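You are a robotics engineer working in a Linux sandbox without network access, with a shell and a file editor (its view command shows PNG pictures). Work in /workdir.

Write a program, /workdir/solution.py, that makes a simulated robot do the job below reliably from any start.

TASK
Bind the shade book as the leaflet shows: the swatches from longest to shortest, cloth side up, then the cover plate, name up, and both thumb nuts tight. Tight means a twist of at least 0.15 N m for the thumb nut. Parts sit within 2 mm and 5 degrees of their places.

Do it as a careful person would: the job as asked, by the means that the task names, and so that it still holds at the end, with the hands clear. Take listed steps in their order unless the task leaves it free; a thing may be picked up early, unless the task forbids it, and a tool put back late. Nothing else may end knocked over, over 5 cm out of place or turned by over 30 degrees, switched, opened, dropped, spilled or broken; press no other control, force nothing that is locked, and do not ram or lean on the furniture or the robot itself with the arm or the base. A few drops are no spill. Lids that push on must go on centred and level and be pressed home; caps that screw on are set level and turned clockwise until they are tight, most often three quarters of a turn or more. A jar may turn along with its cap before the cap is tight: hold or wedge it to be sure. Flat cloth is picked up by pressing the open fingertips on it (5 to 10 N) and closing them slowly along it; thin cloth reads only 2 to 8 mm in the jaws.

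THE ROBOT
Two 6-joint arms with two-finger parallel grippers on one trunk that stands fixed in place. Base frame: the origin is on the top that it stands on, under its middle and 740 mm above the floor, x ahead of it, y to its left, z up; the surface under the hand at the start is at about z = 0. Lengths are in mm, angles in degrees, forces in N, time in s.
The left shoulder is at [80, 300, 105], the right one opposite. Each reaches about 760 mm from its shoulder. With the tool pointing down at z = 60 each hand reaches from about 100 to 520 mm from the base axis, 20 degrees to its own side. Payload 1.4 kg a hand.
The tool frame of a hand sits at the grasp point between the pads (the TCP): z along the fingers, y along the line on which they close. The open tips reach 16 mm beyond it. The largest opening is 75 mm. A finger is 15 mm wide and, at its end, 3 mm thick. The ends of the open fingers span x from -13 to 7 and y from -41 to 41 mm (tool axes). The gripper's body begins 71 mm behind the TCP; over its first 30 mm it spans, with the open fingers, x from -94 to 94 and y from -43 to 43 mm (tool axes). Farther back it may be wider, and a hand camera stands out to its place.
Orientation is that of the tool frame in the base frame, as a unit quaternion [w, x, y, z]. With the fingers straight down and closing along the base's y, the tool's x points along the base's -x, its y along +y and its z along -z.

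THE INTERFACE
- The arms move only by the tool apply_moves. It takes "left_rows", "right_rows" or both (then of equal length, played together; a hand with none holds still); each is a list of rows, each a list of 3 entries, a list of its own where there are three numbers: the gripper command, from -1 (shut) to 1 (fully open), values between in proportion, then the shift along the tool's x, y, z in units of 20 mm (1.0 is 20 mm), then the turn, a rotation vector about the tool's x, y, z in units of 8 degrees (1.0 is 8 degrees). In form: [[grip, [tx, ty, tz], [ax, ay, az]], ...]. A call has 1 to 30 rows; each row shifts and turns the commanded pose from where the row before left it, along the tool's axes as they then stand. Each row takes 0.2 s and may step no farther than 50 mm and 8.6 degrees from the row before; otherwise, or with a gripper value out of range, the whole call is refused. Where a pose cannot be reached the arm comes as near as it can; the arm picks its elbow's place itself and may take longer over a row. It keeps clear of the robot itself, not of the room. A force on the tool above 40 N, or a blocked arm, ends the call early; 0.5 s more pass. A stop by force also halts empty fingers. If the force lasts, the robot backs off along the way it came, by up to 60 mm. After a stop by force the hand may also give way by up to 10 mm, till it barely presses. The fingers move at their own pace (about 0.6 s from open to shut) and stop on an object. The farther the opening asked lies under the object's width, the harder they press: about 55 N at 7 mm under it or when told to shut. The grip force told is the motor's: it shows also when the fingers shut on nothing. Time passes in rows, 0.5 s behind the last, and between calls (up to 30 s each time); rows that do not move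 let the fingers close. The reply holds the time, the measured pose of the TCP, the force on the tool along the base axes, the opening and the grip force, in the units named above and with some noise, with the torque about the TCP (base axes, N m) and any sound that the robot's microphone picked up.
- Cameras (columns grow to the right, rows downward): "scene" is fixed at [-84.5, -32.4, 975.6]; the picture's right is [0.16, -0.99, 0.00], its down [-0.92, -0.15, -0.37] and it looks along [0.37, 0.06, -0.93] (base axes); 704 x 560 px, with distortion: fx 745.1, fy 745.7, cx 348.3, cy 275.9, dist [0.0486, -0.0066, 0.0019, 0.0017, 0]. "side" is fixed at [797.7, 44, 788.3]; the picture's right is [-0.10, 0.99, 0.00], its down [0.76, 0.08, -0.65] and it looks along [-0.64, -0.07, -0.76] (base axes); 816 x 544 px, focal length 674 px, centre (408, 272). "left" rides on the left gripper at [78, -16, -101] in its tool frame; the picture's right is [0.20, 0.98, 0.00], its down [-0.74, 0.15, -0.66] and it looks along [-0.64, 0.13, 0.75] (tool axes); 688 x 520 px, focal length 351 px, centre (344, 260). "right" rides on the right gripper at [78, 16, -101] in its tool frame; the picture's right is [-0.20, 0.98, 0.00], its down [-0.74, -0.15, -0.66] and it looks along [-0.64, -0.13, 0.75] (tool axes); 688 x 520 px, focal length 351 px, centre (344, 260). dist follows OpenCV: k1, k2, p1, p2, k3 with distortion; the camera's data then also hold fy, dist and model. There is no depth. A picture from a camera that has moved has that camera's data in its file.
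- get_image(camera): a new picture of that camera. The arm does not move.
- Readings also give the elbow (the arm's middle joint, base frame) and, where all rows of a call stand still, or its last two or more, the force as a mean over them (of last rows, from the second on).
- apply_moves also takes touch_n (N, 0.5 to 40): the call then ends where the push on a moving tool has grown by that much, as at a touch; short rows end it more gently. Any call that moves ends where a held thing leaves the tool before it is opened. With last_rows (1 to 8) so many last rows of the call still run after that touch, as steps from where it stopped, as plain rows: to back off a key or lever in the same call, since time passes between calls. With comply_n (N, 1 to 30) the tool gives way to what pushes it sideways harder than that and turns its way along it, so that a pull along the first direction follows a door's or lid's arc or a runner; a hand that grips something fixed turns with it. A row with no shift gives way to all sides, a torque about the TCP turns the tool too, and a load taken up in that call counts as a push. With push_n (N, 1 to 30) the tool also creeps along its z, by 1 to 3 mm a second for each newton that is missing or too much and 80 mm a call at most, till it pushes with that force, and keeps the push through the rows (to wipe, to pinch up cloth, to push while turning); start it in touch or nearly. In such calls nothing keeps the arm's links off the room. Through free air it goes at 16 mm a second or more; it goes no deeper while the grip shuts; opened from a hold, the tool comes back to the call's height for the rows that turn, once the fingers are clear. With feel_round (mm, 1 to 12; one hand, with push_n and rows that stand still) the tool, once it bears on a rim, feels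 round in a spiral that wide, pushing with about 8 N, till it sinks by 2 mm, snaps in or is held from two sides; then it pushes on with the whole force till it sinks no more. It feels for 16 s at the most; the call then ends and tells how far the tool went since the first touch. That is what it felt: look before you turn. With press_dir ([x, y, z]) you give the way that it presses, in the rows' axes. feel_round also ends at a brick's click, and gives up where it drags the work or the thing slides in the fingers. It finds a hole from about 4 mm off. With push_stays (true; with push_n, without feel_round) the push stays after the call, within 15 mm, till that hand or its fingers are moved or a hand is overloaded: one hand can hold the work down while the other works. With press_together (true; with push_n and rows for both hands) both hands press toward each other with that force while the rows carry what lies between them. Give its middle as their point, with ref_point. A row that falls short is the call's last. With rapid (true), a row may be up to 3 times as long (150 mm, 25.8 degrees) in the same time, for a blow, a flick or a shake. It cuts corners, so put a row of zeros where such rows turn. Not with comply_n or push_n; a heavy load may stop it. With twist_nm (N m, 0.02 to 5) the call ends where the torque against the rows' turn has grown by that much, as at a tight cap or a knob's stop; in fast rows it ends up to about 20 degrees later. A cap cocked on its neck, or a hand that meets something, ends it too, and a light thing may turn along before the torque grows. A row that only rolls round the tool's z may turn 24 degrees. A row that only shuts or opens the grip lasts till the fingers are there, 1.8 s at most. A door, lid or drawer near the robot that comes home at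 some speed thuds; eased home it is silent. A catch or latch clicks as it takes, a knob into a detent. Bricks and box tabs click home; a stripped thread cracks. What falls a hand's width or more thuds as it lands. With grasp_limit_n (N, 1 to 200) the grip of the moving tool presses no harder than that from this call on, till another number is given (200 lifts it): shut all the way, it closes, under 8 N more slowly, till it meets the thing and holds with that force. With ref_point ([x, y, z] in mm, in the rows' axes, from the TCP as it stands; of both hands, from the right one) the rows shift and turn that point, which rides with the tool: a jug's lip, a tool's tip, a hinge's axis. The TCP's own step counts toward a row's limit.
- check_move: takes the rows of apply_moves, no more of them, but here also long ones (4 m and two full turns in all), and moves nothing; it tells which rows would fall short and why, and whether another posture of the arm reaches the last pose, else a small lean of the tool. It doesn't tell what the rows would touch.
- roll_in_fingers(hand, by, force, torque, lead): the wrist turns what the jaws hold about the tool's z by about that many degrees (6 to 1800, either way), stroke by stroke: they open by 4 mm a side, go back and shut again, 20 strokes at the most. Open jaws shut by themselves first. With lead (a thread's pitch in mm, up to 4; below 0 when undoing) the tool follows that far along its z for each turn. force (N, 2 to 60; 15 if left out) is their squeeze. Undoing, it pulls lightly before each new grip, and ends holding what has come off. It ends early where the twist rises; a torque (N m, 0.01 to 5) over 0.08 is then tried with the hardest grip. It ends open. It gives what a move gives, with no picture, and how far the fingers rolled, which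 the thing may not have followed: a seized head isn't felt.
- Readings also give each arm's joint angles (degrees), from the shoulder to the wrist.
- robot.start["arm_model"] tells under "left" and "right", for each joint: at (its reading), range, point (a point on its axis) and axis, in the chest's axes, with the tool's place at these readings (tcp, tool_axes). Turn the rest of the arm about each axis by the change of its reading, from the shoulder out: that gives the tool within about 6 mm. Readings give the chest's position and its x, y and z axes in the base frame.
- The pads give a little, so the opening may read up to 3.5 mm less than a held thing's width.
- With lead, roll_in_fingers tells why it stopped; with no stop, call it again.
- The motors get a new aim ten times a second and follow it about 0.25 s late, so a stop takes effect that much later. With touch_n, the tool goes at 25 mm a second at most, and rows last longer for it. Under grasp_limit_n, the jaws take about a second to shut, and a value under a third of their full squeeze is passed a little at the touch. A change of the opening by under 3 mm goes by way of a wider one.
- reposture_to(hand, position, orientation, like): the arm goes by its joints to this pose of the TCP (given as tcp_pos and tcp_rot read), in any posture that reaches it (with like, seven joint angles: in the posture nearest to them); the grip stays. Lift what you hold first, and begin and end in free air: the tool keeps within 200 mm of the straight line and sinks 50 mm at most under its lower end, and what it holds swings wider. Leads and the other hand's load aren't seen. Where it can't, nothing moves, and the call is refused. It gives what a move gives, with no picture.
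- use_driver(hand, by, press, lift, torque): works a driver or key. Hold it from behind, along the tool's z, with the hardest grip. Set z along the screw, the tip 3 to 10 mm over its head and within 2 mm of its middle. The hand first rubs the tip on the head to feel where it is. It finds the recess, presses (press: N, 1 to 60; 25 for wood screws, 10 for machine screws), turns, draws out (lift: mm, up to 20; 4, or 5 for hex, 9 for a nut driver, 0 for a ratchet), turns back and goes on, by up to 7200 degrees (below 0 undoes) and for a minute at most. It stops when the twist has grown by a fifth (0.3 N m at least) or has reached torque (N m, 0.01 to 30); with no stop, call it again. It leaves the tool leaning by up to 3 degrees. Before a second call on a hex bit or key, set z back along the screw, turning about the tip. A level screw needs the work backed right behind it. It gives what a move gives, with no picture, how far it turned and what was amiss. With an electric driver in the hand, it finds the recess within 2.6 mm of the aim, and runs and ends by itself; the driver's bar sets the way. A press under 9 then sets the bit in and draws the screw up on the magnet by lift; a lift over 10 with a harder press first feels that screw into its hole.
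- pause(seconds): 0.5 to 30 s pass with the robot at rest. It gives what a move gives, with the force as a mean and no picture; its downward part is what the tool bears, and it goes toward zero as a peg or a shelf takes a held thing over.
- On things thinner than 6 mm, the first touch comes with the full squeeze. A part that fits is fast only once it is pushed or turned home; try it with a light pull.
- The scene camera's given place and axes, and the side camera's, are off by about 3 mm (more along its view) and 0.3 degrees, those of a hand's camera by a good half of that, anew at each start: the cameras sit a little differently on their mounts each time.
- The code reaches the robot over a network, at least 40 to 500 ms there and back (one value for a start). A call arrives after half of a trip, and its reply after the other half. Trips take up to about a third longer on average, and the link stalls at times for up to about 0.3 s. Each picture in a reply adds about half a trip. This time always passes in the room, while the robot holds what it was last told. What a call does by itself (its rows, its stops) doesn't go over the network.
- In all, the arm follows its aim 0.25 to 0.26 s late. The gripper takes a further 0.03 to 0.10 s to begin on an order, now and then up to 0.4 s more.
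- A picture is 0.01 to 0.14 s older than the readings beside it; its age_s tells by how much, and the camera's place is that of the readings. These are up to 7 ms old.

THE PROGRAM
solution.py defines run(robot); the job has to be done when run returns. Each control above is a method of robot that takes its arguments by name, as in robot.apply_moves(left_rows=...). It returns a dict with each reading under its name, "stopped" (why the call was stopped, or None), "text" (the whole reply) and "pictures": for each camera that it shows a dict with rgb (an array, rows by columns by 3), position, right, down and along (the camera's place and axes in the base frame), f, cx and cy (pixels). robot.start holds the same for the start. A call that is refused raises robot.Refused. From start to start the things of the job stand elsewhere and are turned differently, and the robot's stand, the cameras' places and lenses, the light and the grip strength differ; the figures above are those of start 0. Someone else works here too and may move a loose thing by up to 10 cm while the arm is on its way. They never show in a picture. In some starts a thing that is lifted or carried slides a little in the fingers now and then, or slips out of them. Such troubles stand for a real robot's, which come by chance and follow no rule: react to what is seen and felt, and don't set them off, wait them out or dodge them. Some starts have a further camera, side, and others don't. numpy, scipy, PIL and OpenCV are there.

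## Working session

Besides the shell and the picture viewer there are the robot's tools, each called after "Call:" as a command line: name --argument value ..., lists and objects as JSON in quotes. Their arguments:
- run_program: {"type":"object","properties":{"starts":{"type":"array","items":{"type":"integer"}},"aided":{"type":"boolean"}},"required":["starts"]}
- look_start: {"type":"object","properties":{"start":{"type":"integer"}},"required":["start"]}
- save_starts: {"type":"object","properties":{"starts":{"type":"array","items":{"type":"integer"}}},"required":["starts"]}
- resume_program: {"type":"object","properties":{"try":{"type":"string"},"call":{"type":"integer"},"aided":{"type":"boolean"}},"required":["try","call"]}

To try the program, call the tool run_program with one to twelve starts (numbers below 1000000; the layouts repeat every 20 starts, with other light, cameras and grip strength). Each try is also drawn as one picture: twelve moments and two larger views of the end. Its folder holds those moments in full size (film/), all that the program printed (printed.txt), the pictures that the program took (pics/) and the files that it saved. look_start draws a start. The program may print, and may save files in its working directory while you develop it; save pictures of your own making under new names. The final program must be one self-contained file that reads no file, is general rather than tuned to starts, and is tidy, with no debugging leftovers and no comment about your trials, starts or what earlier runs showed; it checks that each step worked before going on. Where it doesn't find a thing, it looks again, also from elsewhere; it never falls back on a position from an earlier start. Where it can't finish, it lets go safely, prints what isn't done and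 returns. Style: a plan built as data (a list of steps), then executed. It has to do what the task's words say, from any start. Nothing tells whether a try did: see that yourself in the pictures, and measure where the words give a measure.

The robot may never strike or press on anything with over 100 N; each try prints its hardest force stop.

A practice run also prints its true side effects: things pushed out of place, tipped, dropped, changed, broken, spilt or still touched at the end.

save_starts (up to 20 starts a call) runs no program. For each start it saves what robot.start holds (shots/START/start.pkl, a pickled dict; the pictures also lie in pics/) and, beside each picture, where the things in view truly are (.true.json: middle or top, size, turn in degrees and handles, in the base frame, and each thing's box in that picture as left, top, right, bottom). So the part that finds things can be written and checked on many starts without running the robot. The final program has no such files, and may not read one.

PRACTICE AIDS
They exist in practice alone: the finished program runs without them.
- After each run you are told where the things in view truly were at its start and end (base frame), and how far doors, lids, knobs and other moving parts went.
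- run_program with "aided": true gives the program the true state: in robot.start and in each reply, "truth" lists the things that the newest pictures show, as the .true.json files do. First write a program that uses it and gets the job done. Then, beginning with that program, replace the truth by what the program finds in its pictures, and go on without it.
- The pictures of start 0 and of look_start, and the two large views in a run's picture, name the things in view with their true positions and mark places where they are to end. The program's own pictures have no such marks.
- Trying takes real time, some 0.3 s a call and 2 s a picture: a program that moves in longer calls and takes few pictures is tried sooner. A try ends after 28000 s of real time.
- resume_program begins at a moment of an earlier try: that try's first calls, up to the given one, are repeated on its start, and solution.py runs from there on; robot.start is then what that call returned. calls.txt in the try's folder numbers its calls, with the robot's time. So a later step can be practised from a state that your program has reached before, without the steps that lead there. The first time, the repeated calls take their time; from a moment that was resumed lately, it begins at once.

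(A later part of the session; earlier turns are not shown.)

```bash
cd /workdir/src; cat p5_plates.py dbg.py; cat ../dev/d2.py ../dev/ed.py
```

```text
# ---------------------------------------------------------------- the plates

Grasp = collections.namedtuple('Grasp', 'cost arm x lean hold opening direct', defaults=[None] * 6)
EASY = 100.0  # a grasp that costs less is as sure as one on a plate that lies flat on the board
DRAG_OPENING, DRAG_DEPTH = 36.0, 8.0


def plate_hold(plate, x, aside, lean, under):
    """The tool's pose on a plate, with the fingertips reaching so far under its underside."""
    tip = FINGER_END * np.cos(np.radians(lean)) + 5.8 * abs(np.sin(np.radians(lean)))
    return pose(hand_axes(0, lean), (x, aside, tip - plate.thickness - under))


def pressing(plate, T, turn, lean):
    """The tool's pose with both fingertips on the lower half of a plate that lies at T."""
    R, point = hand_axes(yaw_of(T) + turn, lean), carry(T, [plate.middle, np.clip(-40 * T[2, 1], -12, 12), 0])
    return pose(R, point - R[:, 2] * FINGER_END + UP * 6 * (abs(T[2, 1]) + abs(R[2, 0])))


def slide(plate, bearing, bodies):
    """The poses, 5 mm apart, that a plate sinks into as it is dragged along, until something stops it."""
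    start, path, depths = plate.T, [], np.arange(-3, 5, 0.75)
    while len(path) < 36:
        plate.T = pose(t=5 * level(0, 0, 0, bearing)[:3, 0]) @ plate.T
        X = plate.underside()
        inside = room((X[:, None] - np.outer(depths, UP)).reshape(-1, 3), bodies).reshape(len(X), -1) < 0
        if inside[:, 0].any():
            break
        middle, free = X.mean(0), np.where(inside.any(1), depths[inside.argmax(1) - 1], depths[-1])
        rises = np.c_[np.ones(len(X)), np.cross(X - middle, UP)[:, :2]]
        step = linprog([1, 0, 0], -rises, free, bounds=[(-5, 1.5), (-0.15, 0.15), (-0.15, 0.15)]).x
        if step is None:
            break
        plate.T = moved(plate.T, np.r_[0, 0, step, 0], middle)
        path.append(plate.T)
    plate.T = start
    return path


class PlateWork:
    """Takes a plate from wherever it lies and slips it on the posts."""

    def __init__(self, scene):
        self.scene, self.misses = scene, collections.defaultdict(list)

    def seat(self, plate):
        """Where the plate belongs."""
        return raised(self.scene.back.T, sum(p.thickness for p in self.scene.stack) + plate.thickness)

    def find(self, plate):
        scene = self.scene
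        for i, view in enumerate(scene.searching()):
            if scene.spot(view, plate):
                if i < len(ARM_BEARINGS):
                    scene.review(view, but=plate)
                if self.inspect(plate, view.eye):
                    return
                scene.forget(plate)
        raise Trouble(f'the {plate.name} plate is not in sight')

    def inspect(self, plate, eye):
        """Looks closely at a plate that a camera at `eye` has spotted, to tell its height and tilt."""
        point = carry(plate.T, [plate.middle / 2 - 15, 0, 0])
        guesses = [pose(t=unit(point - eye) * shift) @ plate.tipped(plate.T, roll, 0)
                   for shift in (0, -9, 9, -20) for roll in (0, -18, 18, -36, 36)]
        for view in itertools.islice(self.scene.close_views(point, 80), 3):
            _, share = self.scene.fit_plate(view, plate, guesses, spread((5, 5, 5, 8, 8, 4)), (14, 10, 6))
            note('inspect', share, plate.T[:3, 3], np.degrees(rotvec(plate.T[:3, :3])))
            if share > 0.62:
                below = self.scene.others(plate)
                plate.T = raised(plate.T, next((dz for dz in range(5) if room(plate.underside() + UP * dz, below).min() > -0.7), 0))
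                return True
            plate.T = guesses[0]
        return False

    def grasp(self, plate, limit=np.inf):
        """The best way to take the plate, if one costs less than the limit; a direct one can go straight on to the posts."""
        scene, tried, spots = self.scene, self.misses[plate], {-8.0, 14.0, *np.arange(-32.0, plate.tail + 10, -22)}
        options = [(abs(lean - 14) + 0.2 * abs(x + 8) + 0.5 * (OPEN - opening) + abs(aside)
                    + 25 * sum(abs(x - t[0]) < 15 for t in tried) + 15 * sum(abs(lean - t[1]) < 8 for t in tried)
                    - 0.02 * arm.sign * (plate.T[1, 3] - scene.back.T[1, 3]), arm, x, lean, opening, aside)
                   for arm in scene.arms for x in spots for lean in (-20, -10, 0, 7, *range(14, 37, 3))
                   for opening, aside in ((OPEN, 0), (66, 0), (66, -2.5), (66, 2.5))]

        @functools.cache
        def depth(x, lean):
            unders = np.array([3.5, 2, 1, 0, -1, -2])
            free = scene.hand_room(plate.T @ plate_hold(plate, x, 0, lean, 0), plate.width + 1, plate, np.outer(-unders, plate.T[:3, 2]))
            return unders[free > 0].max(initial=-np.inf)

        places = {'here': (plate.T, 45), 'posts': (self.seat(plate), 60 - self.seat(plate)[2, 3] + scene.back.T[2, 3]),
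                  'risers': (scene.board.risers(plate), 30)}

        @functools.cache
        def reached(arm, x, lean, place):
            T, rise = places[place]
            return all(arm.suits(raised(T, dz) @ plate_hold(plate, x, 0, lean, 3.5), OPEN, 8, 48) for dz in (0, rise))

        best = Grasp(limit)
        for cost, arm, x, lean, opening, aside in sorted(options, key=lambda o: o[0]):
            if cost > best.cost:
                break
            under = depth(x, lean)
            direct = x > -40 and under > 1.5
            cost += max(0, 2 - under) * (10 + 0.5 * abs(lean))
            if cost + 60 * (not direct) >= best.cost:
                continue
            tool = plate.T @ plate_hold(plate, x, aside, lean, under)
            cramped = max(0.0, 0.5 * (under > 3) - scene.hand_room(tool, opening + 2, plate))
            if cramped < 6 and cost + 12 * cramped + 60 * (not direct) < best.cost and reached(arm, x, lean, 'here'):
                direct = direct and reached(arm, x, lean, 'posts')
                cost += 12 * cramped + 60 * (not direct)
                if cost < best.cost and (direct or reached(arm, x, lean, 'risers')):
                    best = Grasp(cost, arm, x, lean, plate_hold(plate, x, aside, lean, min(3.5, under + 2)), opening, direct)
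        return best

    def drag_along(self, plate, path):
        """An arm and the poses of its tool that drag the plate along the path, or None."""
        scene = self.scene
        for lean, arm, turn in itertools.product((10, 25, -10, 35), sorted(
                scene.arms, key=lambda a: np.linalg.norm(plate.T[:2, 3] - a.chain.foot)), (90, -90)):
            poses = [pressing(plate, T, turn, lean) for T in (plate.T, *path)]
            if (all(arm.suits(raised(T, dz), DRAG_OPENING, 10) for T in (poses[0], poses[-1]) for dz in (0, 30))
                    and all(scene.hand_room(T, DRAG_OPENING, plate) > 0 for T in poses)):
                return arm, poses
        return None

    def shortest_drag(self, plate, limit):
        """The shortest drag after which a grasp costs less than the limit, or None."""
        start = plate.T
        slides = [slide(plate, yaw_of(start) + turn, self.scene.others(plate)) for turn in range(0, 360, 30)]
        for path in sorted((s[:n] for s in slides for n in {6, 10, 14, 20, 27, len(s) - 1} if 4 < n < len(s)), key=len):
            plate.T = path[-2]
            better, plate.T = self.grasp(plate, limit), start
            drag = better.arm and self.drag_along(plate, path)
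            if drag:
                note('  drag', len(path), bearing_of((path[-1] - start)[:3, 3]), tilt_of(path[-2]), better.cost)
                return drag
        return None

    def drag(self, plate, arm, poses):
        """Presses two fingertips on the plate and draws it along."""
        scene, planned = self.scene, plate.T
        scene.clear_for(arm)
        arm.opening = DRAG_OPENING
        arm.travel(raised(poses[0], 28), TRAVEL_HEIGHT)
        self.see(arm, plate)
        poses = [plate.T @ inv(planned) @ poses[0], *poses[1:]]
        scene.forget(plate)
        arm.descend(poses[0])
        arm.follow([raised(T, -DRAG_DEPTH) for T in poses])
        note('dragged', (arm.tool() - poses[-1])[:3, 3])
        arm.glide(raised(arm.tool(), 35), 12)

    def see(self, arm, plate):
        doubt = spread((3, 3, 1.5, 1, 1, 2) if plate.landmark else (3, 3, 3, 3, 2, 2))
        if Fit(self.scene.look(arm), self.scene.known, [plate], {plate: doubt}, (8, 5, 3, 2)).share() < 0.5:
            self.scene.forget(plate)
            raise Trouble(f'the {plate.name} plate is not where it was')

    def pick(self, plate, grasp):
        scene, (_, arm, x, lean, hold, opening, direct) = self.scene, grasp
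        note('grasp', grasp.cost, arm.side, x, lean, hold[:3, 3], opening, direct)
        scene.clear_for(arm)
        arm.opening = opening
        arm.travel(plate.T @ raised(hold, 26 if arm.located else 55), TRAVEL_HEIGHT)
        for _ in range(3):
            self.see(arm, plate)
            off = (inv(plate.T) @ arm.tool() - hold)[:3, 3]
            if np.hypot(*off[:2]) < 5 and off[2] < 36:
                break
            arm.settle(plate.T @ raised(hold, 26))
        plate.landmark = False
        arm.descend(plate.T @ hold)
        if not direct:
            arm.set_opening(plate.width + 5)
            arm.sink_to((plate.T @ hold)[2, 3])
        arm.hold = inv(arm.tool()) @ plate.T
        note('closing', inv(arm.hold)[:3, 3] - hold[:3, 3])
        if carry(inv(arm.hold), [(x, 0, FINGER_END) for x in (-6, 6)])[:, 2].min() < -0.5:
            arm.set_opening(0)
        if arm.opening or not arm.spans(plate):
            self.misses[plate].append((x, lean))
            scene.forget(plate)
            arm.set_opening(opening)
            raise Trouble(f'the fingers missed the {plate.name} plate')
        arm.load, arm.hold[1, 3] = plate, arm.hold[1, 3] - (arm.hold @ [x, 0, 0, 1])[1]
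        if not direct:
            self.misses[plate].append((x, lean))

    def put_back(self, arm):
        """Lays the held plate on its own risers, from where it can be taken afresh."""
        scene, plate = self.scene, arm.load
        home = scene.board.risers(plate)
        arm.glide(raised(arm.tool(), max(0.0, TRAVEL_HEIGHT - arm.tool()[2, 3])), 12)
        scene.look(arm)
        height = arm.tool()[2, 3] + max(0.0, 68 - plate.underside()[:, 2].min())
        arm.travel(raised(home, 24) @ inv(arm.hold), height)
        scene.look(arm)
        arm.descend(home @ inv(arm.hold))
        note('put back', (inv(home) @ arm.held())[:3, 3], np.degrees(rotvec(arm.held()[:3, :3])))
        plate.T = level(*arm.held()[:2, 3], home[2, 3], yaw_of(arm.held()))
        self.misses.pop(plate, None)
        arm.let_go(30)

    def in_place(self, plate):
        off = (inv(self.seat(plate)) @ plate.T)[:3, 3]
        return np.hypot(*off[:2]) < 3 and off[2] < 2.5 and abs(yaw_of(inv(self.seat(plate)) @ plate.T)) < 3

    def slip_on(self, arm):
        scene, plate = self.scene, arm.load
        scene.thread(arm, raised(scene.back.T, POST_HEIGHT + plate.thickness - 1), HOLE_X, 4)
        low = raised(self.seat(plate), 3) @ inv(arm.hold)
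        arm.glide(low, 5)
        arm.sink_to(low[2, 3] + 2)
        note('down', (inv(self.seat(plate)) @ arm.held())[:3, 3], np.degrees(rotvec(arm.held()[:3, :3])))
        arm.let_go(TRAVEL_HEIGHT - arm.tool()[2, 3])
        plate.T = self.seat(plate)
        view = scene.look(arm)
        share = Fit(view, scene.known, [plate], {plate: spread((3, 3, 3, 2, 2, 2))}, (8, 5, 3, 2)).share()
        note('placed', share, (inv(self.seat(plate)) @ plate.T)[:3, 3], np.degrees(rotvec(plate.T[:3, :3])))
        if share < 0.5 or not self.in_place(plate):
            scene.forget(plate)
            raise Trouble(f'the {plate.name} plate does not lie in its place')
        return view

    def bind(self, name):
        scene, plate, view = self.scene, self.scene.plates[name], None
        for _ in range(6):
            if plate not in scene.known:
                self.find(plate)
            if self.in_place(plate):
                plate.T, plate.landmark = self.seat(plate), True
                scene.stack.append(plate)
                return scene.refit_book(view) if view else None
            grasp = self.grasp(plate)
            drag = grasp.cost > EASY and self.shortest_drag(plate, min(grasp.cost - 10, EASY + 15 * len(self.misses[plate])))
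            if drag:
                self.drag(plate, *drag)
            elif grasp.arm:
                self.pick(plate, grasp)
                view = self.slip_on(grasp.arm) if grasp.direct else self.put_back(grasp.arm)
            else:
                scene.forget(plate)
                raise Trouble(f'no hand can get at the {plate.name} plate')
        raise Trouble(f'the {plate.name} plate does not come to lie where a hand can take it to the posts')


# ---- dev only
import pickle as _pk, traceback as _tb, time as _time
np.set_printoptions(precision=2, suppress=True, linewidth=200)
_LOG=[]; _OUT=open('out.txt','w'); _N=[0]; _LAST={}; _MOVES=[]
def note(*a):
    print(f'[{_N[0]}|p{len(_LOG)-1}|{_LAST.get("r",{}).get("t",0):.0f}s]',*[round(float(x),2) if isinstance(x,float) else x for x in a],file=_OUT,flush=True)
class _Spy:
    def __init__(s,r): s.r=r; s.Refused=r.Refused; s.start=r.start
    def __getattr__(s,n):
        f=getattr(s.r,n)
        def g(**k):
            o=f(**k); _N[0]+=1
            if n=='get_image':
                p=dict(o['pictures'][k['camera']],rgb=None); _LOG.append(dict(tag=str(_N[0]),cam=k['camera'],pic=p,truth=o.get('truth'),r=_LAST.get('r')))
            elif 'left_tcp_pos' in o:
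                _LAST['r']={a:b for a,b in o.items() if a not in('pictures','text','truth')}
                _MOVES.append((_N[0],n,k,_LAST['r']))
                if o.get('stopped'): note('STOP',n,o['stopped'])
                extra=[l for l in o['text'].split('\n') if not l.startswith(('left','right','chest','t:','stopped','truth'))]
                if extra: note('TEXT',extra)
            elif 'short' in o.get('text',''): note('CHECK',o['text'][-150:])
            return o
        return g
_look=Scene.look
def _look2(self,arm,*a,**k):
    _cur=len(_LOG)
    try: v=_look(self,arm,*a,**k)
    finally:
        if len(_LOG)>_cur: _LOG[-1].update(T=arm.tool()@arm.camera,bodies=[(b.name,b.T.copy()) for b in self.known],tool=arm.tool(),load=arm.load.name if arm.load else None,hold=arm.hold.copy(),camera=arm.camera,gap=arm.gap)
    f=v.fit; sd=np.sqrt(np.diag(np.linalg.inv(f.information)))[:3]
    note('  look',arm.side[0],'' if v.sure else 'UNSURE',arm.tool()[:3,3].round(1),'d',f.step[:3].round(1),np.degrees(f.step[3:]).round(1),'sd',sd.round(2),' '.join(f'{b.name[:3]}{f.matched[b]:.0f}/{n}' for b,n in f.sought.items() if n>8),
         *(['held',v.held,inv(arm.hold)[:3,3].round(1) if not isinstance(arm.load,Nut) else arm.hold[:3,3].round(1),round(lean_for(arm.hold),1),'gap',arm.gap] if arm.load else []))
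    return v
Scene.look=_look2
def _bodies(sc): return [sc.board,sc.back,sc.posts,sc.leaflet,*sc.plates.values()]
def checkpoint(job,label=''):
    sc=job.scene
    nuts=list({id(b):b for b in [*sc.known,*[a.load for a in sc.arms]] if isinstance(b,Nut)}.values())
    B=_bodies(sc)+nuts; ix=lambda b:None if b is None else [id(x) for x in B].index(id(b))
    st=dict(_START[0]); st['pictures']={c:dict(p,rgb=np.zeros((2,2,3))) for c,p in st['pictures'].items()}
    _pk.dump(dict(start=st,T=[{k:v for k,v in vars(b).items() if k in('T','landmark','turned','twist','torques')} for b in B],known=[ix(b) for b in sc.known],stack=[ix(b) for b in sc.stack],mounted={k:ix(b) for k,b in sc.mounted.items()},fix=sc.scene_fix,n=_N[0],
        arms=[({k:v for k,v in vars(a).items() if k not in('robot','chain','drift','load')},{k:v for k,v in vars(a.drift).items() if k!='chain'},ix(a.load)) for a in sc.arms]),open(f'state_{_N[0]}.pkl','wb'))
    note('CHECKPOINT',_N[0],label)
def restore(robot,path):
    S=_pk.load(open(path,'rb')); robot.start=_START[0]=S['start']; job=Job(robot); sc=job.scene; B=_bodies(sc); B+=[Nut() for _ in S['T'][len(B):]]; _N[0]=S['n']
    for b,T in zip(B,S['T']): vars(b).update(T)
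    sc.known,sc.stack=([B[i] for i in S[k]] for k in('known','stack')); sc.mounted={k:B[i] for k,i in S['mounted'].items()}; sc.scene_fix=S['fix']
    for a,(v,d,l) in zip(sc.arms,S['arms']): vars(a).update(v); vars(a.drift).update(d); a.load=None if l is None else B[l]
    return job
_sc=Job.stand_clear
def _sc2(self): _sc(self); checkpoint(self,'clear')
Job.stand_clear=_sc2
_ov=Scene.overview
def _ov2(self,*a):
    v=_ov(self,*a); _LOG[-1].update(T=v.T.copy(),bodies=[(b.name,b.T.copy()) for b in self.known]); return v
Scene.overview=_ov2
_run=run; _START=[None]
def run(robot):
    t=_time.time(); _START[0]=robot.start
    try: _run(_Spy(robot))
    except Exception: _tb.print_exc(file=_OUT); print('CRASH',_tb.format_exc()[-200:])
    note('real',_time.time()-t,'cpu',_time.process_time())
    _pk.dump((_MOVES,_LOG),open('log.pkl','wb'))


_thread=Scene.thread; _DROPPED=set(); _RNG=[None]
def _thread2(self,arm,meet,span,sunk):
    if isinstance(arm.load,Plate) and arm.load.name not in _DROPPED:
        _DROPPED.add(arm.load.name); r=_RNG[0]
        T=raised(meet,16)@inv(arm.hold); way=arm.way_to(T,TRAVEL_HEIGHT+4)
        side=np.sign(RISERS[arm.load.name][1]); T=pose(t=(r.uniform(-20,15),side*r.uniform(28,60),r.uniform(5,25)))@T
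        arm.travel(T,TRAVEL_HEIGHT+4); way=path=[arm.command]*3; k=0
        rows=arm.rows(path)
        for row in rows[-3:]: row[0]=0.75
        for i in range(0,len(rows),30):
            rep=arm.robot.apply_moves(**{arm.side+'_rows':rows[i:i+30]}); arm.read(rep)
            if rep['stopped']: break
        arm.command=arm.joints if rep['stopped'] else path[-1]
        note('DROP',arm.load.name,k,len(way),arm.tool()[:3,3])
        load,arm.load=arm.load,None
        arm.set_opening(0); arm.load=load
        if arm.spans(load): return _thread(self,arm,meet,span,sunk)
        raise Trouble('dropped on purpose')
    return _thread(self,arm,meet,span,sunk)
Scene.thread=_thread2
def run(robot):
    _RNG[0]=np.random.default_rng(int(abs(robot.start['right_tcp_pos'][2]*1000+robot.start['left_tcp_pos'][0]*10)))
    job=Job(robot); fails=0
    for step in PLAN[:9]:
        if not job.attempt(*step):
            print('FAILED',step); note('FAILED',step); fails+=1
            if fails>1: break
        checkpoint(job,step)
    job.stand_clear(); job.scene.overview()
def sub(f,a,b,n=1):
    s=open(f).read(); assert s.count(a)>=1,(f,a); assert n!=1 or s.count(a)==1,(f,a,s.count(a)); open(f,'w').write(s.replace(a,b))
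def between(f,a,b,new):
    s=open(f).read(); assert s.count(a)==1,(f,a,s.count(a)); i=s.index(a); j=s.index(b,i) if b else len(s); open(f,'w').write(s[:i]+new+s[j:])
```

```bash
cd /workdir/src; sed -n 1,260p p2_vision.py
```

```text
# ---------------------------------------------------------------- seeing

# Each surface's log(R/G), log(B/G) and log brightness, and how far these spread.
COLOURS = {
    'blue': ((-0.10, 0.31, 4.28), (0.10, 0.11, 0.35)), 'red': ((0.66, 0.10, 4.45), (0.14, 0.10, 0.35)),
    'green': ((-0.19, -0.31, 5.05), (0.09, 0.11, 0.35)), 'black': ((0.01, 0.0, 4.25), (0.07, 0.07, 0.35)),
    'yellow': ((0.24, -0.78, 4.85), (0.09, 0.17, 0.35)), 'pink': ((0.39, 0.11, 5.05), (0.11, 0.08, 0.35)),
    'teal': ((-0.63, 0.02, 4.60), (0.16, 0.09, 0.35)), 'white': ((0.04, -0.05, 5.42), (0.06, 0.07, 0.22)),
    'back': ((0.44, -0.27, 4.50), (0.13, 0.12, 0.40)), 'wood': ((0.16, -0.34, 5.00), (0.07, 0.12, 0.45)),
    'table': ((0.10, -0.11, 4.80), (0.06, 0.07, 0.40)), 'brass': ((0.30, -1.00, 4.55), (0.16, 0.22, 0.70)),
    'riser': ((0.31, -0.45, 4.90), (0.09, 0.13, 0.35)), 'bore': ((0.50, -0.80, 3.50), (0.25, 0.45, 0.45)),
    'finger': ((0.04, -0.02, 4.10), (0.09, 0.08, 0.40)), 'gleam': ((0.02, -0.45, 5.45), (0.05, 0.30, 0.15))}
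CLASS = {None: -1, **{name: i for i, name in enumerate(COLOURS)}}
MEAN, SPREAD = (np.array([c[i] for c in COLOURS.values()], np.float32) for i in (0, 1))


def feature(rgb):
    f = np.log(rgb.astype(np.float32) + 12)
    return np.stack([f[..., 0] - f[..., 1], f[..., 2] - f[..., 1], f.mean(-1)], -1)


def likeness(features, k):
    """How well colours fit a surface's; what may gleam may as well show as plain brass."""
    like = 1 / (1 + ((((features - MEAN[k]) / SPREAD[k]) ** 2).sum(-1) / 6) ** 2)
    if np.any(k == CLASS['gleam']):
        return np.maximum(like, likeness(features, CLASS['brass']) * (k == CLASS['gleam']))
    return like


class View:
    """A picture with its camera; `free` marks the pixels that the robot itself does not cover."""

    def __init__(self, picture):
        self.rgb = np.asarray(picture['rgb']).astype(np.float32)
        axes = np.array([picture['right'], picture['down'], picture['along']], float).T
        self.T = pose(Rotation.from_matrix(axes).as_matrix(), picture['position'])
        self.f = np.array([picture['f'], picture.get('fy', picture['f'])], float)
        self.c = np.array([picture['cx'], picture['cy']], float) - 0.5
        self.dist = np.array(picture.get('dist', np.zeros(5)), float)
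        self.free = np.ones(self.rgb.shape[:2], np.uint8)
        self.pivot = self.eye

    @property
    def eye(self):
        return self.T[:3, 3].copy()

    def pixels(self, Y):
        z = np.maximum(Y[..., 2], 1.0)
        x, y = Y[..., 0] / z, Y[..., 1] / z
        if self.dist.any():
            k1, k2, p1, p2, k3 = self.dist
            r = np.minimum(x * x + y * y, 2)
            g = 1 + r * (k1 + r * (k2 + r * k3))
            x, y = x * g + 2 * p1 * x * y + p2 * (r + 2 * x * x), y * g + p1 * (r + 2 * y * y) + 2 * p2 * x * y
        return np.clip(np.stack([x, y], -1) * self.f + self.c, -2e4, 2e4)

    def project(self, X):
        return self.pixels(carry(inv(self.T), X))

    def ray(self, u):
        K = np.array([[self.f[0], 0, self.c[0]], [0, self.f[1], self.c[1]], [0, 0, 1]])
        return self.T[:3, :3] @ unit([*cv2.undistortPoints(np.array([[u]], float), K, self.dist)[0, 0], 1])

    def shows(self, X):
        Y = carry(inv(self.T), X)
        u, (h, w) = self.pixels(Y), self.free.shape
        within = (Y[..., 2] > 25) & (u > 3).all(-1) & (u < [w - 4, h - 4]).all(-1)
        return within & (self.free[np.clip(u[..., 1], 0, h - 1).astype(int), np.clip(u[..., 0], 0, w - 1).astype(int)] > 0)

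    def sample(self, u):
        u = u.astype(np.float32)
        return cv2.remap(self.rgb, u[..., 0], u[..., 1], cv2.INTER_LINEAR, borderMode=cv2.BORDER_REPLICATE)

    def cover(self, X):
        cv2.fillConvexPoly(self.free, cv2.convexHull(np.round(self.project(X)).astype(np.int32)), 0)

    def cover_gripper(self, tool, gap):
        finger = np.array([(8, -1.2, 16.5), (8, 4.2, 16.5), (-7, -1.2, 17), (-7, 4.2, 17), (-62, -1.2, -52),
                           (8, 8, -8), (8, 36, -52), (8, -1.2, -62), (8, 36, -62), (-62, 30, -62)])
        for side in (-1, 1):
            self.cover(carry(tool, (finger + [0, gap / 2, 0]) * [1, side, 1]))
        self.free[int(self.project(carry(tool, [6, 0, -56]))[1]):] = 0


# An edge point is a row: place, direction, way to the inside, inside colour, outside colour, and whether
# it counts only as an outline (where the face below it is turned away from the camera).
def line(a, b, inward, inside, around=None, step=4.0, outline=False):
    a, b = np.array(a, float), np.array(b, float)
    length = np.linalg.norm(b - a)
    n = max(2, int((length - 2) / step))
    return [[*(a + unit(b - a) * (1 + (i + 0.5) * (length - 2) / n)), *unit(b - a), *inward,
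             CLASS[inside], CLASS[around], outline] for i in range(n)]


def hole(x, z, radius, around, within=None):
    return [[x + radius * c, radius * s, z, -s, c, 0, c, s, 0, CLASS[around], CLASS[within], 0]
            for c, s in ((np.cos(a), np.sin(a)) for a in np.arange(12) * np.pi / 6)]


def rectangle(x0, x1, y0, y1, z, colour, step, outline=False):
    corners = [(x0, y0, z), (x1, y0, z), (x1, y1, z), (x0, y1, z)]
    return [row for a, b in zip(corners, corners[1:] + corners[:1])
            for row in line(a, b, np.cross(UP, unit(np.subtract(b, a))), colour, None, step, outline)]


def patch(x0, x1, y0, y1, z, colour, step=8.0):
    xs, ys = (np.linspace(a, b, 2 * max(1, round((b - a) / step)) + 1)[1::2] for a, b in ((x0, x1), (y0, y1)))
    return [[x, y, z, CLASS[colour]] for x in xs for y in ys]


class Body:
    """A rigid thing: its edge points, coloured surface points, enclosing boxes and pose."""

    def __init__(self, name, edges, patches=(), boxes=()):
        self.name, self.T, self.landmark = name, np.eye(4), True
        self.edges = np.array(edges, float).reshape(-1, 12)
        self.patches = np.array(patches, float).reshape(-1, 4)
        self.boxes = np.array(boxes, float).reshape(-1, 6)

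    @property
    def pivot(self):
        return self.T[:3, 3].copy()

    def edges_from(self, eye):
        E = self.edges
        return E[(E[:, 11] == 0) | (((eye - E[:, :3]) * E[:, 6:9]).sum(1) > 0)]


class Plate(Body):
    width = 2 * HALF_WIDTH

    def __init__(self, name):
        self.thickness, self.tail, self.middle = THICKNESS[name], HEAD - LENGTH[name], HEAD - LENGTH[name] / 2
        w = HALF_WIDTH
        bands = [(self.tail, HEAD, 'white')] if name == 'cover' else [
            (self.tail, -34, name), (-34, -20, 'white'), (-20, 20, name), (20, HEAD, 'white')]
        edges, patches = [], []
        for i, (a, b, colour) in enumerate(bands):
            patches += patch(a, b, -w, w, 0, colour)
            for side in (-1, 1):
                edges += line((a, side * w, 0), (b, side * w, 0), (0, -side, 0), colour, outline=colour == 'white')
            edges += line((a, -w, 0), (a, w, 0), (1, 0, 0), colour, bands[i - 1][2] if i else None, outline=name == 'cover')
        edges += line((HEAD, -w, 0), (HEAD, w, 0), (-1, 0, 0), 'white', outline=True)
        for x in (-HOLE_X, HOLE_X):
            edges += hole(x, 0, HOLE_RADIUS, 'white')
        super().__init__(name, edges, patches, [[self.tail, -w, -self.thickness, HEAD, w, 0]])

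    def underside(self):
        return carry(self.T, [(x, y, -self.thickness) for x in np.linspace(self.tail, HEAD, 29) for y in np.linspace(-27, 27, 13)])

    def shows_its_colour(self, view):
        """Whether the picture shows, where the plate lies, its own colour rather than another plate's."""
        colours = [CLASS.get(name, CLASS['white']) for name in LENGTH]
        own = CLASS.get(self.name, CLASS['white'])
        X = carry(self.T, self.patches[self.patches[:, 3] == own, :3])
        features = feature(view.sample(view.project(X)[None]))[0, view.shows(X)]
        return max(colours, key=lambda k: likeness(features, k).sum()) == own

    def tipped(self, T, roll, pitch):
        """The pose T turned about the plate's middle."""
        return T @ moved(np.eye(4), np.radians([0, 0, 0, roll, pitch, 0]), np.array([self.middle, 0, 0]))


class Back(Body):
    def __init__(self):
        super().__init__('back', [], patch(-209, 51, -35, 35, 0, 'back'), [[-209, -35, -BACK_THICKNESS, 51, 35, 0]])


class Posts(Body):
    """The bright threaded ends of both posts, in the back's frame."""

    def __init__(self):
        super().__init__('posts', [], [], [[x - 2.5, -2.5, 0, x + 2.5, 2.5, POST_HEIGHT] for x in (-HOLE_X, HOLE_X)])

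    def edges_from(self, eye):
        rows = []
        for x in (-HOLE_X, HOLE_X):
            centre = np.array([x, 0, POST_HEIGHT - 2.5])
            sight = unit(centre - eye)
            across = unit(np.cross(sight, UP))
            for side in (-1, 1):
                for dz in np.arange(-7.5, -2, 0.75):
                    rows.append([*(centre + dz * UP + side * 2.43 * across), *UP, *(-side * across), CLASS['brass'], -1, 0])
            for a in np.linspace(-0.7, 0.7, 9):
                out = np.cross(across, sight) * np.cos(a) + across * np.sin(a)
                rows.append([*(centre + 2.9 * out), *np.cross(out, sight), *-out, CLASS['brass'], -1, 0])
        return np.array(rows)


class Board(Body):
    def __init__(self):
        edges = rectangle(-159.8, 159.8, -329.8, 329.8, 0, 'wood', 6)
        boxes = [[-160, -330, -BOARD_TOP, 160, 330, 0], [-120, -44, 0, 110, 44, 7], [-144, -20, 0, 134, 20, 7]]
        for name, (x, y) in RISERS.items():
            for middle in (x - LENGTH[name] / 2 + 18.6, x + LENGTH[name] / 2 - 13.3):
                edges += rectangle(middle - 5, middle + 5, y - 16, y + 16, RISER_HEIGHT, 'riser', 2.6)
                boxes.append([middle - 5, y - 16, 0, middle + 5, y + 16, RISER_HEIGHT])
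        around = [(-200, -165, -330, 330), (-160, 160, -380, -335), (-160, 160, 335, 380)]
        super().__init__('board', edges, patch(-160, 160, -330, 330, 0, 'wood', 12)
                         + [p for area in around for p in patch(*area, -BOARD_TOP, 'table', 12)], boxes)

    def cradle(self):
        return self.T @ pose(t=(CRADLE, 0, BACK_THICKNESS))

    def risers(self, plate):
        x, y = RISERS[plate.name]
        return self.T @ pose(t=(x + LENGTH[plate.name] / 2 - HEAD, y, RISER_HEIGHT + plate.thickness))


class Nut(Body):
    PARTS = ((NUT_RADIUS, -NUT_TOP, NUT_TOP), (COLLAR_RADIUS, -NUT_BOTTOM, -NUT_TOP))
    width = 2 * NUT_RADIUS

    def __init__(self):
        super().__init__('nut', [], [], [[-11.5, -11.5, -NUT_TOP, 11.5, 11.5, NUT_TOP]])
        self.landmark, self.misses = False, []
        self.turned, self.twist, self.torques = 0.0, 0.0, [0.08]

    @staticmethod
    def rest(tilt):
        """How high the middle of the head lies over the floor at this tilt."""
        c, s = np.cos(np.radians(tilt)), abs(np.sin(np.radians(tilt)))
        return max(r * s - z * c for r, *ends in Nut.PARTS for z in ends)

    def edges_from(self, eye):
        """The outline as seen from the eye, and the bore."""
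        rows = []
        for (r, z0, z1), (other, low, high) in zip(self.PARTS, self.PARTS[::-1]):
            a = np.linspace(0, 2 * np.pi, int(3 * r), endpoint=False)
            out = np.stack([np.cos(a), np.sin(a), 0 * a], 1)
            points = [np.c_[r * out + z * UP, np.cross(UP, out)][(out @ eye > r) != (sign * (eye[2] - z) > 0)]
                      for z, sign in ((z0, -1), (z1, 1))]
            if np.hypot(*eye[:2]) > 3 * r:
                for a in np.arctan2(eye[1], eye[0]) + np.array([-1, 1]) * np.arccos(r / np.hypot(*eye[:2])):
                    points.append([[r * np.cos(a), r * np.sin(a), z, 0, 0, 1] for z in np.arange(z0 + 1, z1, 2)])
            E = np.vstack(points)
            sight = E[:, None, :3] + np.linspace(-25, 25, 41)[:, None] * unit(eye)
            E = E[~((np.hypot(sight[..., 0], sight[..., 1]) < other + 0.5)
                    & (np.abs(sight[..., 2] - (low + high) / 2) < (high - low) / 2 + 0.3)).any(1)]
            rows.append(np.c_[E, (UP * (z0 + z1) / 2 - E[:, :3]) / r, np.tile([CLASS['gleam'], -1, 0], (len(E), 1))])
        if abs(unit(eye)[2]) > 0.4:
            rows.append(hole(0, NUT_TOP if eye[2] > 0 else -NUT_BOTTOM, BORE_RADIUS, 'gleam', 'bore'))
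        return np.vstack(rows)


class Fingertips(Body):
    """The outlines of both fingertips, in the tool's frame."""

    def __init__(self, gap):
        edges = []
        for s in (-1, 1):
            y = s * gap / 2
            for a, b, inward in (((5.5, y + s * 2.7, 14.7), (5.9, y + s * 6.4, -7.3), (0, -s, 0)),
                                 ((5.5, y, 14.7), (-6.3, y, 14.8), (0, s, 0)),
                                 ((-6.3, y, 14.8), (-26.3, y, -10.2), (0, s, 0)),
                                 ((5.5, y, 14.7), (5.5, y + s * 2.7, 14.7), (-0.7, 0, -0.7))):
                edges += line(a, b, inward, 'finger', step=2)
        super().__init__('fingertips', edges)
```

```bash
cd /workdir/src; sed -n 260,484p p2_vision.py
```

```text
        super().__init__('fingertips', edges)


def hidden(X, eye, bodies, own=None, margin=0.0):
    """Which of the points lie behind another body."""
    out, grow = np.zeros(len(X), bool), np.array([margin, margin, 0])
    for body in bodies:
        if body is not own and len(body.boxes):
            start = carry(inv(body.T), X)[:, None]
            ray = carry(inv(body.T), eye) - start
            ray[np.abs(ray) < 1e-6] = 1e-6
            a, b = (body.boxes[:, :3] - grow - start) / ray, (body.boxes[:, 3:] + grow - start) / ray
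            out |= (np.maximum(np.minimum(a, b).max(2), 4e-3) < np.minimum(np.maximum(a, b).min(2), 1)).any(1)
    return out


def room(X, bodies):
    """Each point's distance from the nearest of the bodies; below zero inside one."""
    out = np.full(len(X), np.inf)
    for body in bodies:
        if len(body.boxes):
            Y, boxes = carry(inv(body.T), X).T.copy()[:, None], body.boxes.T[..., None].copy()
            out = np.minimum(out, outside(np.maximum(boxes[:3] - Y, Y - boxes[3:]).T).min(1))
    return out


def floor_under(point, bodies):
    """The height of the highest surface at a point of the table."""
    z = np.arange(60.0, 0, -0.5)
    inside = room(np.c_[np.tile(point[:2], (len(z), 1)), z], bodies) < 0.01
    return z[inside.argmax()] if inside.any() else 0.0


def visible_edges(view, body, bodies):
    E = body.edges_from(carry(inv(body.T), view.eye))
    E = E[view.shows(carry(body.T, E[:, :3]))]
    return E[~hidden(carry(body.T, E[:, :3]), view.eye, bodies, body, 1.5)]


def find_edges(view, body, E, reach):
    """Searches across each edge point for the edge in the picture; gives its place, its normal and a weight."""
    u, ahead, inner = (view.project(carry(body.T, E[:, :3] + d)) for d in (0, E[:, 3:6], E[:, 6:9]))
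    along = (ahead - u) / (np.linalg.norm(ahead - u, axis=1)[:, None] + 1e-9)
    normal = along[:, ::-1] * [-1, 1]
    normal *= -np.sign(((inner - u) * normal).sum(1))[:, None]
    s = np.arange(-reach - 3, reach + 3.01, 0.5)
    probe = u[:, None] + s[None, :, None] * normal[:, None]
    profile = sum(view.sample(probe + k * along[:, None]) for k in (-1, 0, 1)) / 3
    features, inside, around = feature(profile), E[:, 9:10].astype(int), E[:, 10:11].astype(int)
    slope, s = np.linalg.norm(profile[:, 7:-5] - profile[:, 5:-7], axis=2), s[6:-6]
    beyond = features[:, 11:-1]
    match = likeness(features[:, 1:-11], inside) * np.where(
        around < 0, 1 - 0.7 * likeness(beyond, inside), likeness(beyond, around))
    match[:, 1:-1] *= (slope[:, 1:-1] >= slope[:, :-2]) & (slope[:, 1:-1] > slope[:, 2:])
    match[:, [0, -1]] = 0
    k = np.clip((np.sqrt(slope) * match * (1 - 0.4 * (s / reach) ** 2)).argmax(1), 1, len(s) - 2)
    i = np.arange(len(E))
    a, b, c = slope[i, k - 1], slope[i, k], slope[i, k + 1]
    offset = s[k] + 0.25 * np.clip((a - c) / np.minimum(a - 2 * b + c, -1e-3), -1, 1)
    return u + offset[:, None] * normal, normal, np.clip((b - 5) / 20, 0, 1) * np.clip(match[i, k] * 2.5 - 0.25, 0, 1)


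class Fit:
    """Moves what is loose until the edges of the used bodies lie on the picture's.

    `loose` maps the view, a body or a tuple of bodies that move as one to the covariance of its motion;
    `bodies` are those that may be in the way; each round searches as many pixels as `reaches` says.
    `step` is a motion to begin with, and afterwards the one found.
    """

    def __init__(self, view, bodies, used, loose, reaches, step=0.0):
        groups = [key if isinstance(key, tuple) else (key,) for key in loose]
        starts, pivots = [[thing.T.copy() for thing in group] for group in groups], [group[0].pivot for group in groups]
        prior = block_diag(*(np.linalg.inv(covariance) for covariance in loose.values()))
        self.step, self.information, found = np.zeros(len(prior)), prior, []

        def misfit(X, U, N):
            return ((view.project(X) - U) * N).sum(1)

        def advance(step):
            self.step = self.step + step
            for i, group in enumerate(groups):
                for thing, start in zip(group, starts[i]):
                    thing.T = moved(start, self.step[6 * i:6 * i + 6], pivots[i])

        advance(step)
        for reach in reaches:
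            found = [(b, E, *find_edges(view, b, E, reach)) for b in used for E in [visible_edges(view, b, bodies)] if len(E)]
            if not found:
                break
            rows, residuals = [], []
            for body, E, U, N, W in found:
                X = carry(body.T, E[:, :3])
                r = misfit(X, U, N)
                g = np.stack([(misfit(X + 0.05 * e, U, N) - r) / 0.05 for e in np.eye(3)], 1)
                rows.append(np.hstack([np.c_[g, np.cross(X - pivot, g)] * (-1 if view in group else body in group)
                                       for group, pivot in zip(groups, pivots)]))
                residuals.append(r)
            J, r, W = np.vstack(rows), np.concatenate(residuals), np.concatenate([f[4] for f in found])
            step = np.zeros(len(prior))
            for scale in np.geomspace(reach / 2, max(0.5, reach / 8), 8):
                w = W / (1 + ((r + J @ step) / scale) ** 2) ** 2 / max(1, 1.5 * scale) ** 2
                self.information = J.T @ (J * w[:, None]) + prior
                step = -np.linalg.solve(self.information, J.T @ (w * r) + prior @ self.step)
            advance(step)
        self.sought = {body: len(E) for body, E, *_ in found}
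        self.matched = {body: float((np.exp(-(misfit(carry(body.T, E[:, :3]), U, N) / 1.1) ** 4) * np.minimum(3 * W, 1)).sum())
                        for body, E, U, N, W in found}

    def total(self):
        return sum(self.matched.values())

    def share(self, body=None):
        """The part of the edge points in sight that lie on an edge of the picture."""
        if body is None:
            return self.total() / max(sum(self.sought.values()), 12)
        return self.matched.get(body, 0) / max(self.sought.get(body, 0), 12)


def aim_by_colour(view, bodies, span=7.0):
    """Turns the camera to where the bodies' colours agree best with the picture."""
    k = 4
    features = feature(cv2.resize(view.rgb, None, fx=1 / k, fy=1 / k, interpolation=cv2.INTER_AREA))
    h, w = features.shape[:2]
    free = cv2.resize(view.free, (w, h), interpolation=cv2.INTER_NEAREST)
    maps = np.stack([np.pad((cv2.GaussianBlur(likeness(features, c), (0, 0), 0.8) - 0.35) * free, 1) for c in range(len(MEAN))])
    points = np.vstack([np.c_[X, b.patches[:, 3]][~hidden(X, view.eye, bodies, b)]
                        for b in bodies for X in [carry(b.T, b.patches[:, :3])]])
    Y = carry(inv(view.T), points[:, :3])
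    near = (Y[:, 2] > 30) & (np.abs(view.pixels(Y) - view.c) < view.c + 60).all(1)
    Y, colour = Y[near], points[near, 3].astype(int)
    weight = np.clip((200 / Y[:, 2]) ** 2, 0.1, 2) * np.where(colour == CLASS['wood'], 0.7, 1)
    grid = np.radians(np.linspace(-span, span, 19)) * view.f[0] / k
    du, dv = (a.ravel() for a in np.meshgrid(grid, grid))
    best, change = -np.inf, None
    for rise in (0, -8, 8):
        for roll in np.radians(np.linspace(-span, span, 7) * 0.8):
            shift, R = rise * view.T[2, :3], rot(UP * roll)
            u = view.pixels((Y - shift) @ R) / k + 1
            score = maps[colour, np.clip(u[:, 1] + dv[:, None], 0, h + 1).astype(int),
                         np.clip(u[:, 0] + du[:, None], 0, w + 1).astype(int)] @ weight
            i = score.argmax()
            if score[i] > best:
                best, change = score[i], pose(R @ rot(np.array([dv[i], -du[i], 0]) * k / view.f[0]), shift)
    view.T = view.T @ change


def ground_plan(view, area, z, cell, bodies=()):
    """The picture laid on the level plane z: the points, their colours, and which of them are in sight."""
    x, y = np.meshgrid(np.arange(area[0], area[1], cell), np.arange(area[2], area[3], cell), indexing='ij')
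    X = np.stack([x, y, np.full(x.shape, float(z))], -1)
    seen = view.shows(X) & ~hidden(X.reshape(-1, 3), view.eye, bodies, margin=2.0).reshape(x.shape)
    return X, feature(view.sample(view.project(X))), seen


def candidates(view, body, area, z, yaws, bodies=(), count=3, cell=3.0):
    """The level poses, best first, at which a flat body's pattern of colours shows in the picture."""
    X, features, seen = ground_plan(view, area, z, cell, bodies)
    colours = body.patches[:, 3].astype(int)
    main = np.bincount(colours).argmax()
    x0, y0, _, x1, y1, _ = body.boxes[0]
    rim = np.array(rectangle(x0 - 7, x1 + 7, y0 - 7, y1 + 7, 0, None, 8))[:, :2]
    middle = np.array([(x0 + x1) / 2, 0])
    maps = {c: cv2.GaussianBlur((likeness(features, c) - 0.4) * seen, (0, 0), 0.7) for c in set(colours)}
    half, found = int((x1 - x0) / 2 / cell) + 9, []
    for yaw in yaws:
        R = rot(UP * np.radians(yaw))[:2, :2]
        score = 0
        for c, plane in maps.items():
            kernel = np.zeros((2 * half + 1, 2 * half + 1), np.float32)
            for points, weight in ((body.patches[colours == c, :2], 1.0 if c == main else 2.0), (rim, -1.0 * (c == main))):
                cells = np.round((points - middle) @ R.T / cell).astype(int) + half
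                np.add.at(kernel, (cells[:, 0], cells[:, 1]), weight)
            score = score + cv2.filter2D(plane, -1, kernel, borderType=cv2.BORDER_CONSTANT)
        for _ in range(2):
            i, j = np.unravel_index(score.argmax(), score.shape)
            found.append((score[i, j], X[i, j, :2], yaw))
            score[max(0, i - 12):i + 13, max(0, j - 12):j + 13] = -np.inf
    kept = []
    for score, centre, yaw in sorted(found, key=lambda f: -f[0]):
        if score > 0 and all(np.linalg.norm(centre - c) > 30 or abs((yaw - y + 180) % 360 - 180) > 30 for c, y in kept):
            kept.append((centre, yaw))
    return [level(*centre, z, yaw) @ pose(t=(-middle[0], 0, 0)) for centre, yaw in kept[:count]]


def brass_blobs(view, ignored):
    """For each plump patch of brass colour outside the ignored points' hull: the ray through its middle, and its pixels."""
    f = feature(cv2.GaussianBlur(view.rgb, (0, 0), 0.7))
    mask = ((f[..., 1] < -0.72) & (f[..., 0] > 0) & (f[..., 0] < 0.65) & (view.free > 0)).astype(np.uint8)
    if (carry(inv(view.T), ignored)[:, 2] > 10).all():
        cv2.fillConvexPoly(mask, cv2.convexHull(np.round(view.project(ignored)).astype(np.int32)), 0)
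    _, _, stats, middles = cv2.connectedComponentsWithStats(cv2.morphologyEx(mask, cv2.MORPH_OPEN, np.ones((3, 3), np.uint8)))
    return [(view.ray(u), area) for u, (*_, w, h, area) in zip(middles[1:], stats[1:]) if area > max(25, 0.12 * max(w, h) ** 2)]


def on_ray(eye, ray, z):
    return eye + ray * (z - eye[2]) / min(ray[2], -0.05)


def fit_nut(view, nut, ray, bodies):
    """Finds how the nut on this ray lies, among all the ways that it can; gives the share of its edges that fit.

    Where its top gleams, only its near wall shows as brass: so it is also sought a little behind the ray.
    """
    floors = {floor_under(on_ray(view.eye, ray, z), bodies) for z in range(6, 66, 3)}
    postures = [(tilt, 0, behind) for tilt in (0, 180) for behind in (9, 0)] + [
        (tilt, turn, 0) for tilt in (25, 50, 72, 90, 125) for turn in range(0, 360, 30)]
    trials = []
    for tilt, turn, behind in postures:
        for floor in floors:
            middle = on_ray(view.eye, ray, floor + Nut.rest(tilt)) + behind * unit(ray * [1, 1, 0])
            if min(abs(floor_under(middle + d, bodies) - floor) for d in ([3, 3, 0], [-3, -3, 0])) < 1:
                nut.T = pose(rot(UP * np.radians(turn)) @ rot([0, np.radians(tilt), 0]), middle)
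                turning = 0.5 if tilt in (0, 180) else 12
                for reaches in ((8, 5, 3), (2, 2)):
                    nut.T[2, 3] = floor + Nut.rest(tilt_of(nut.T))
                    fit = Fit(view, bodies, [nut], {nut: spread((4, 4, 0.7, turning, turning, 12))}, reaches)
                    share = min(fit.share(), fit.total() / 40)
                    if share < 0.4:
                        break
                trials.append((share + 0.05 * (tilt in (0, 180)), nut.T))
        if (tilt, behind) == (180, 0) and trials and max(t[0] for t in trials) > 0.95:
            break
    share, nut.T = max(trials, key=lambda t: t[0], default=(0.0, nut.T))
    return share
```

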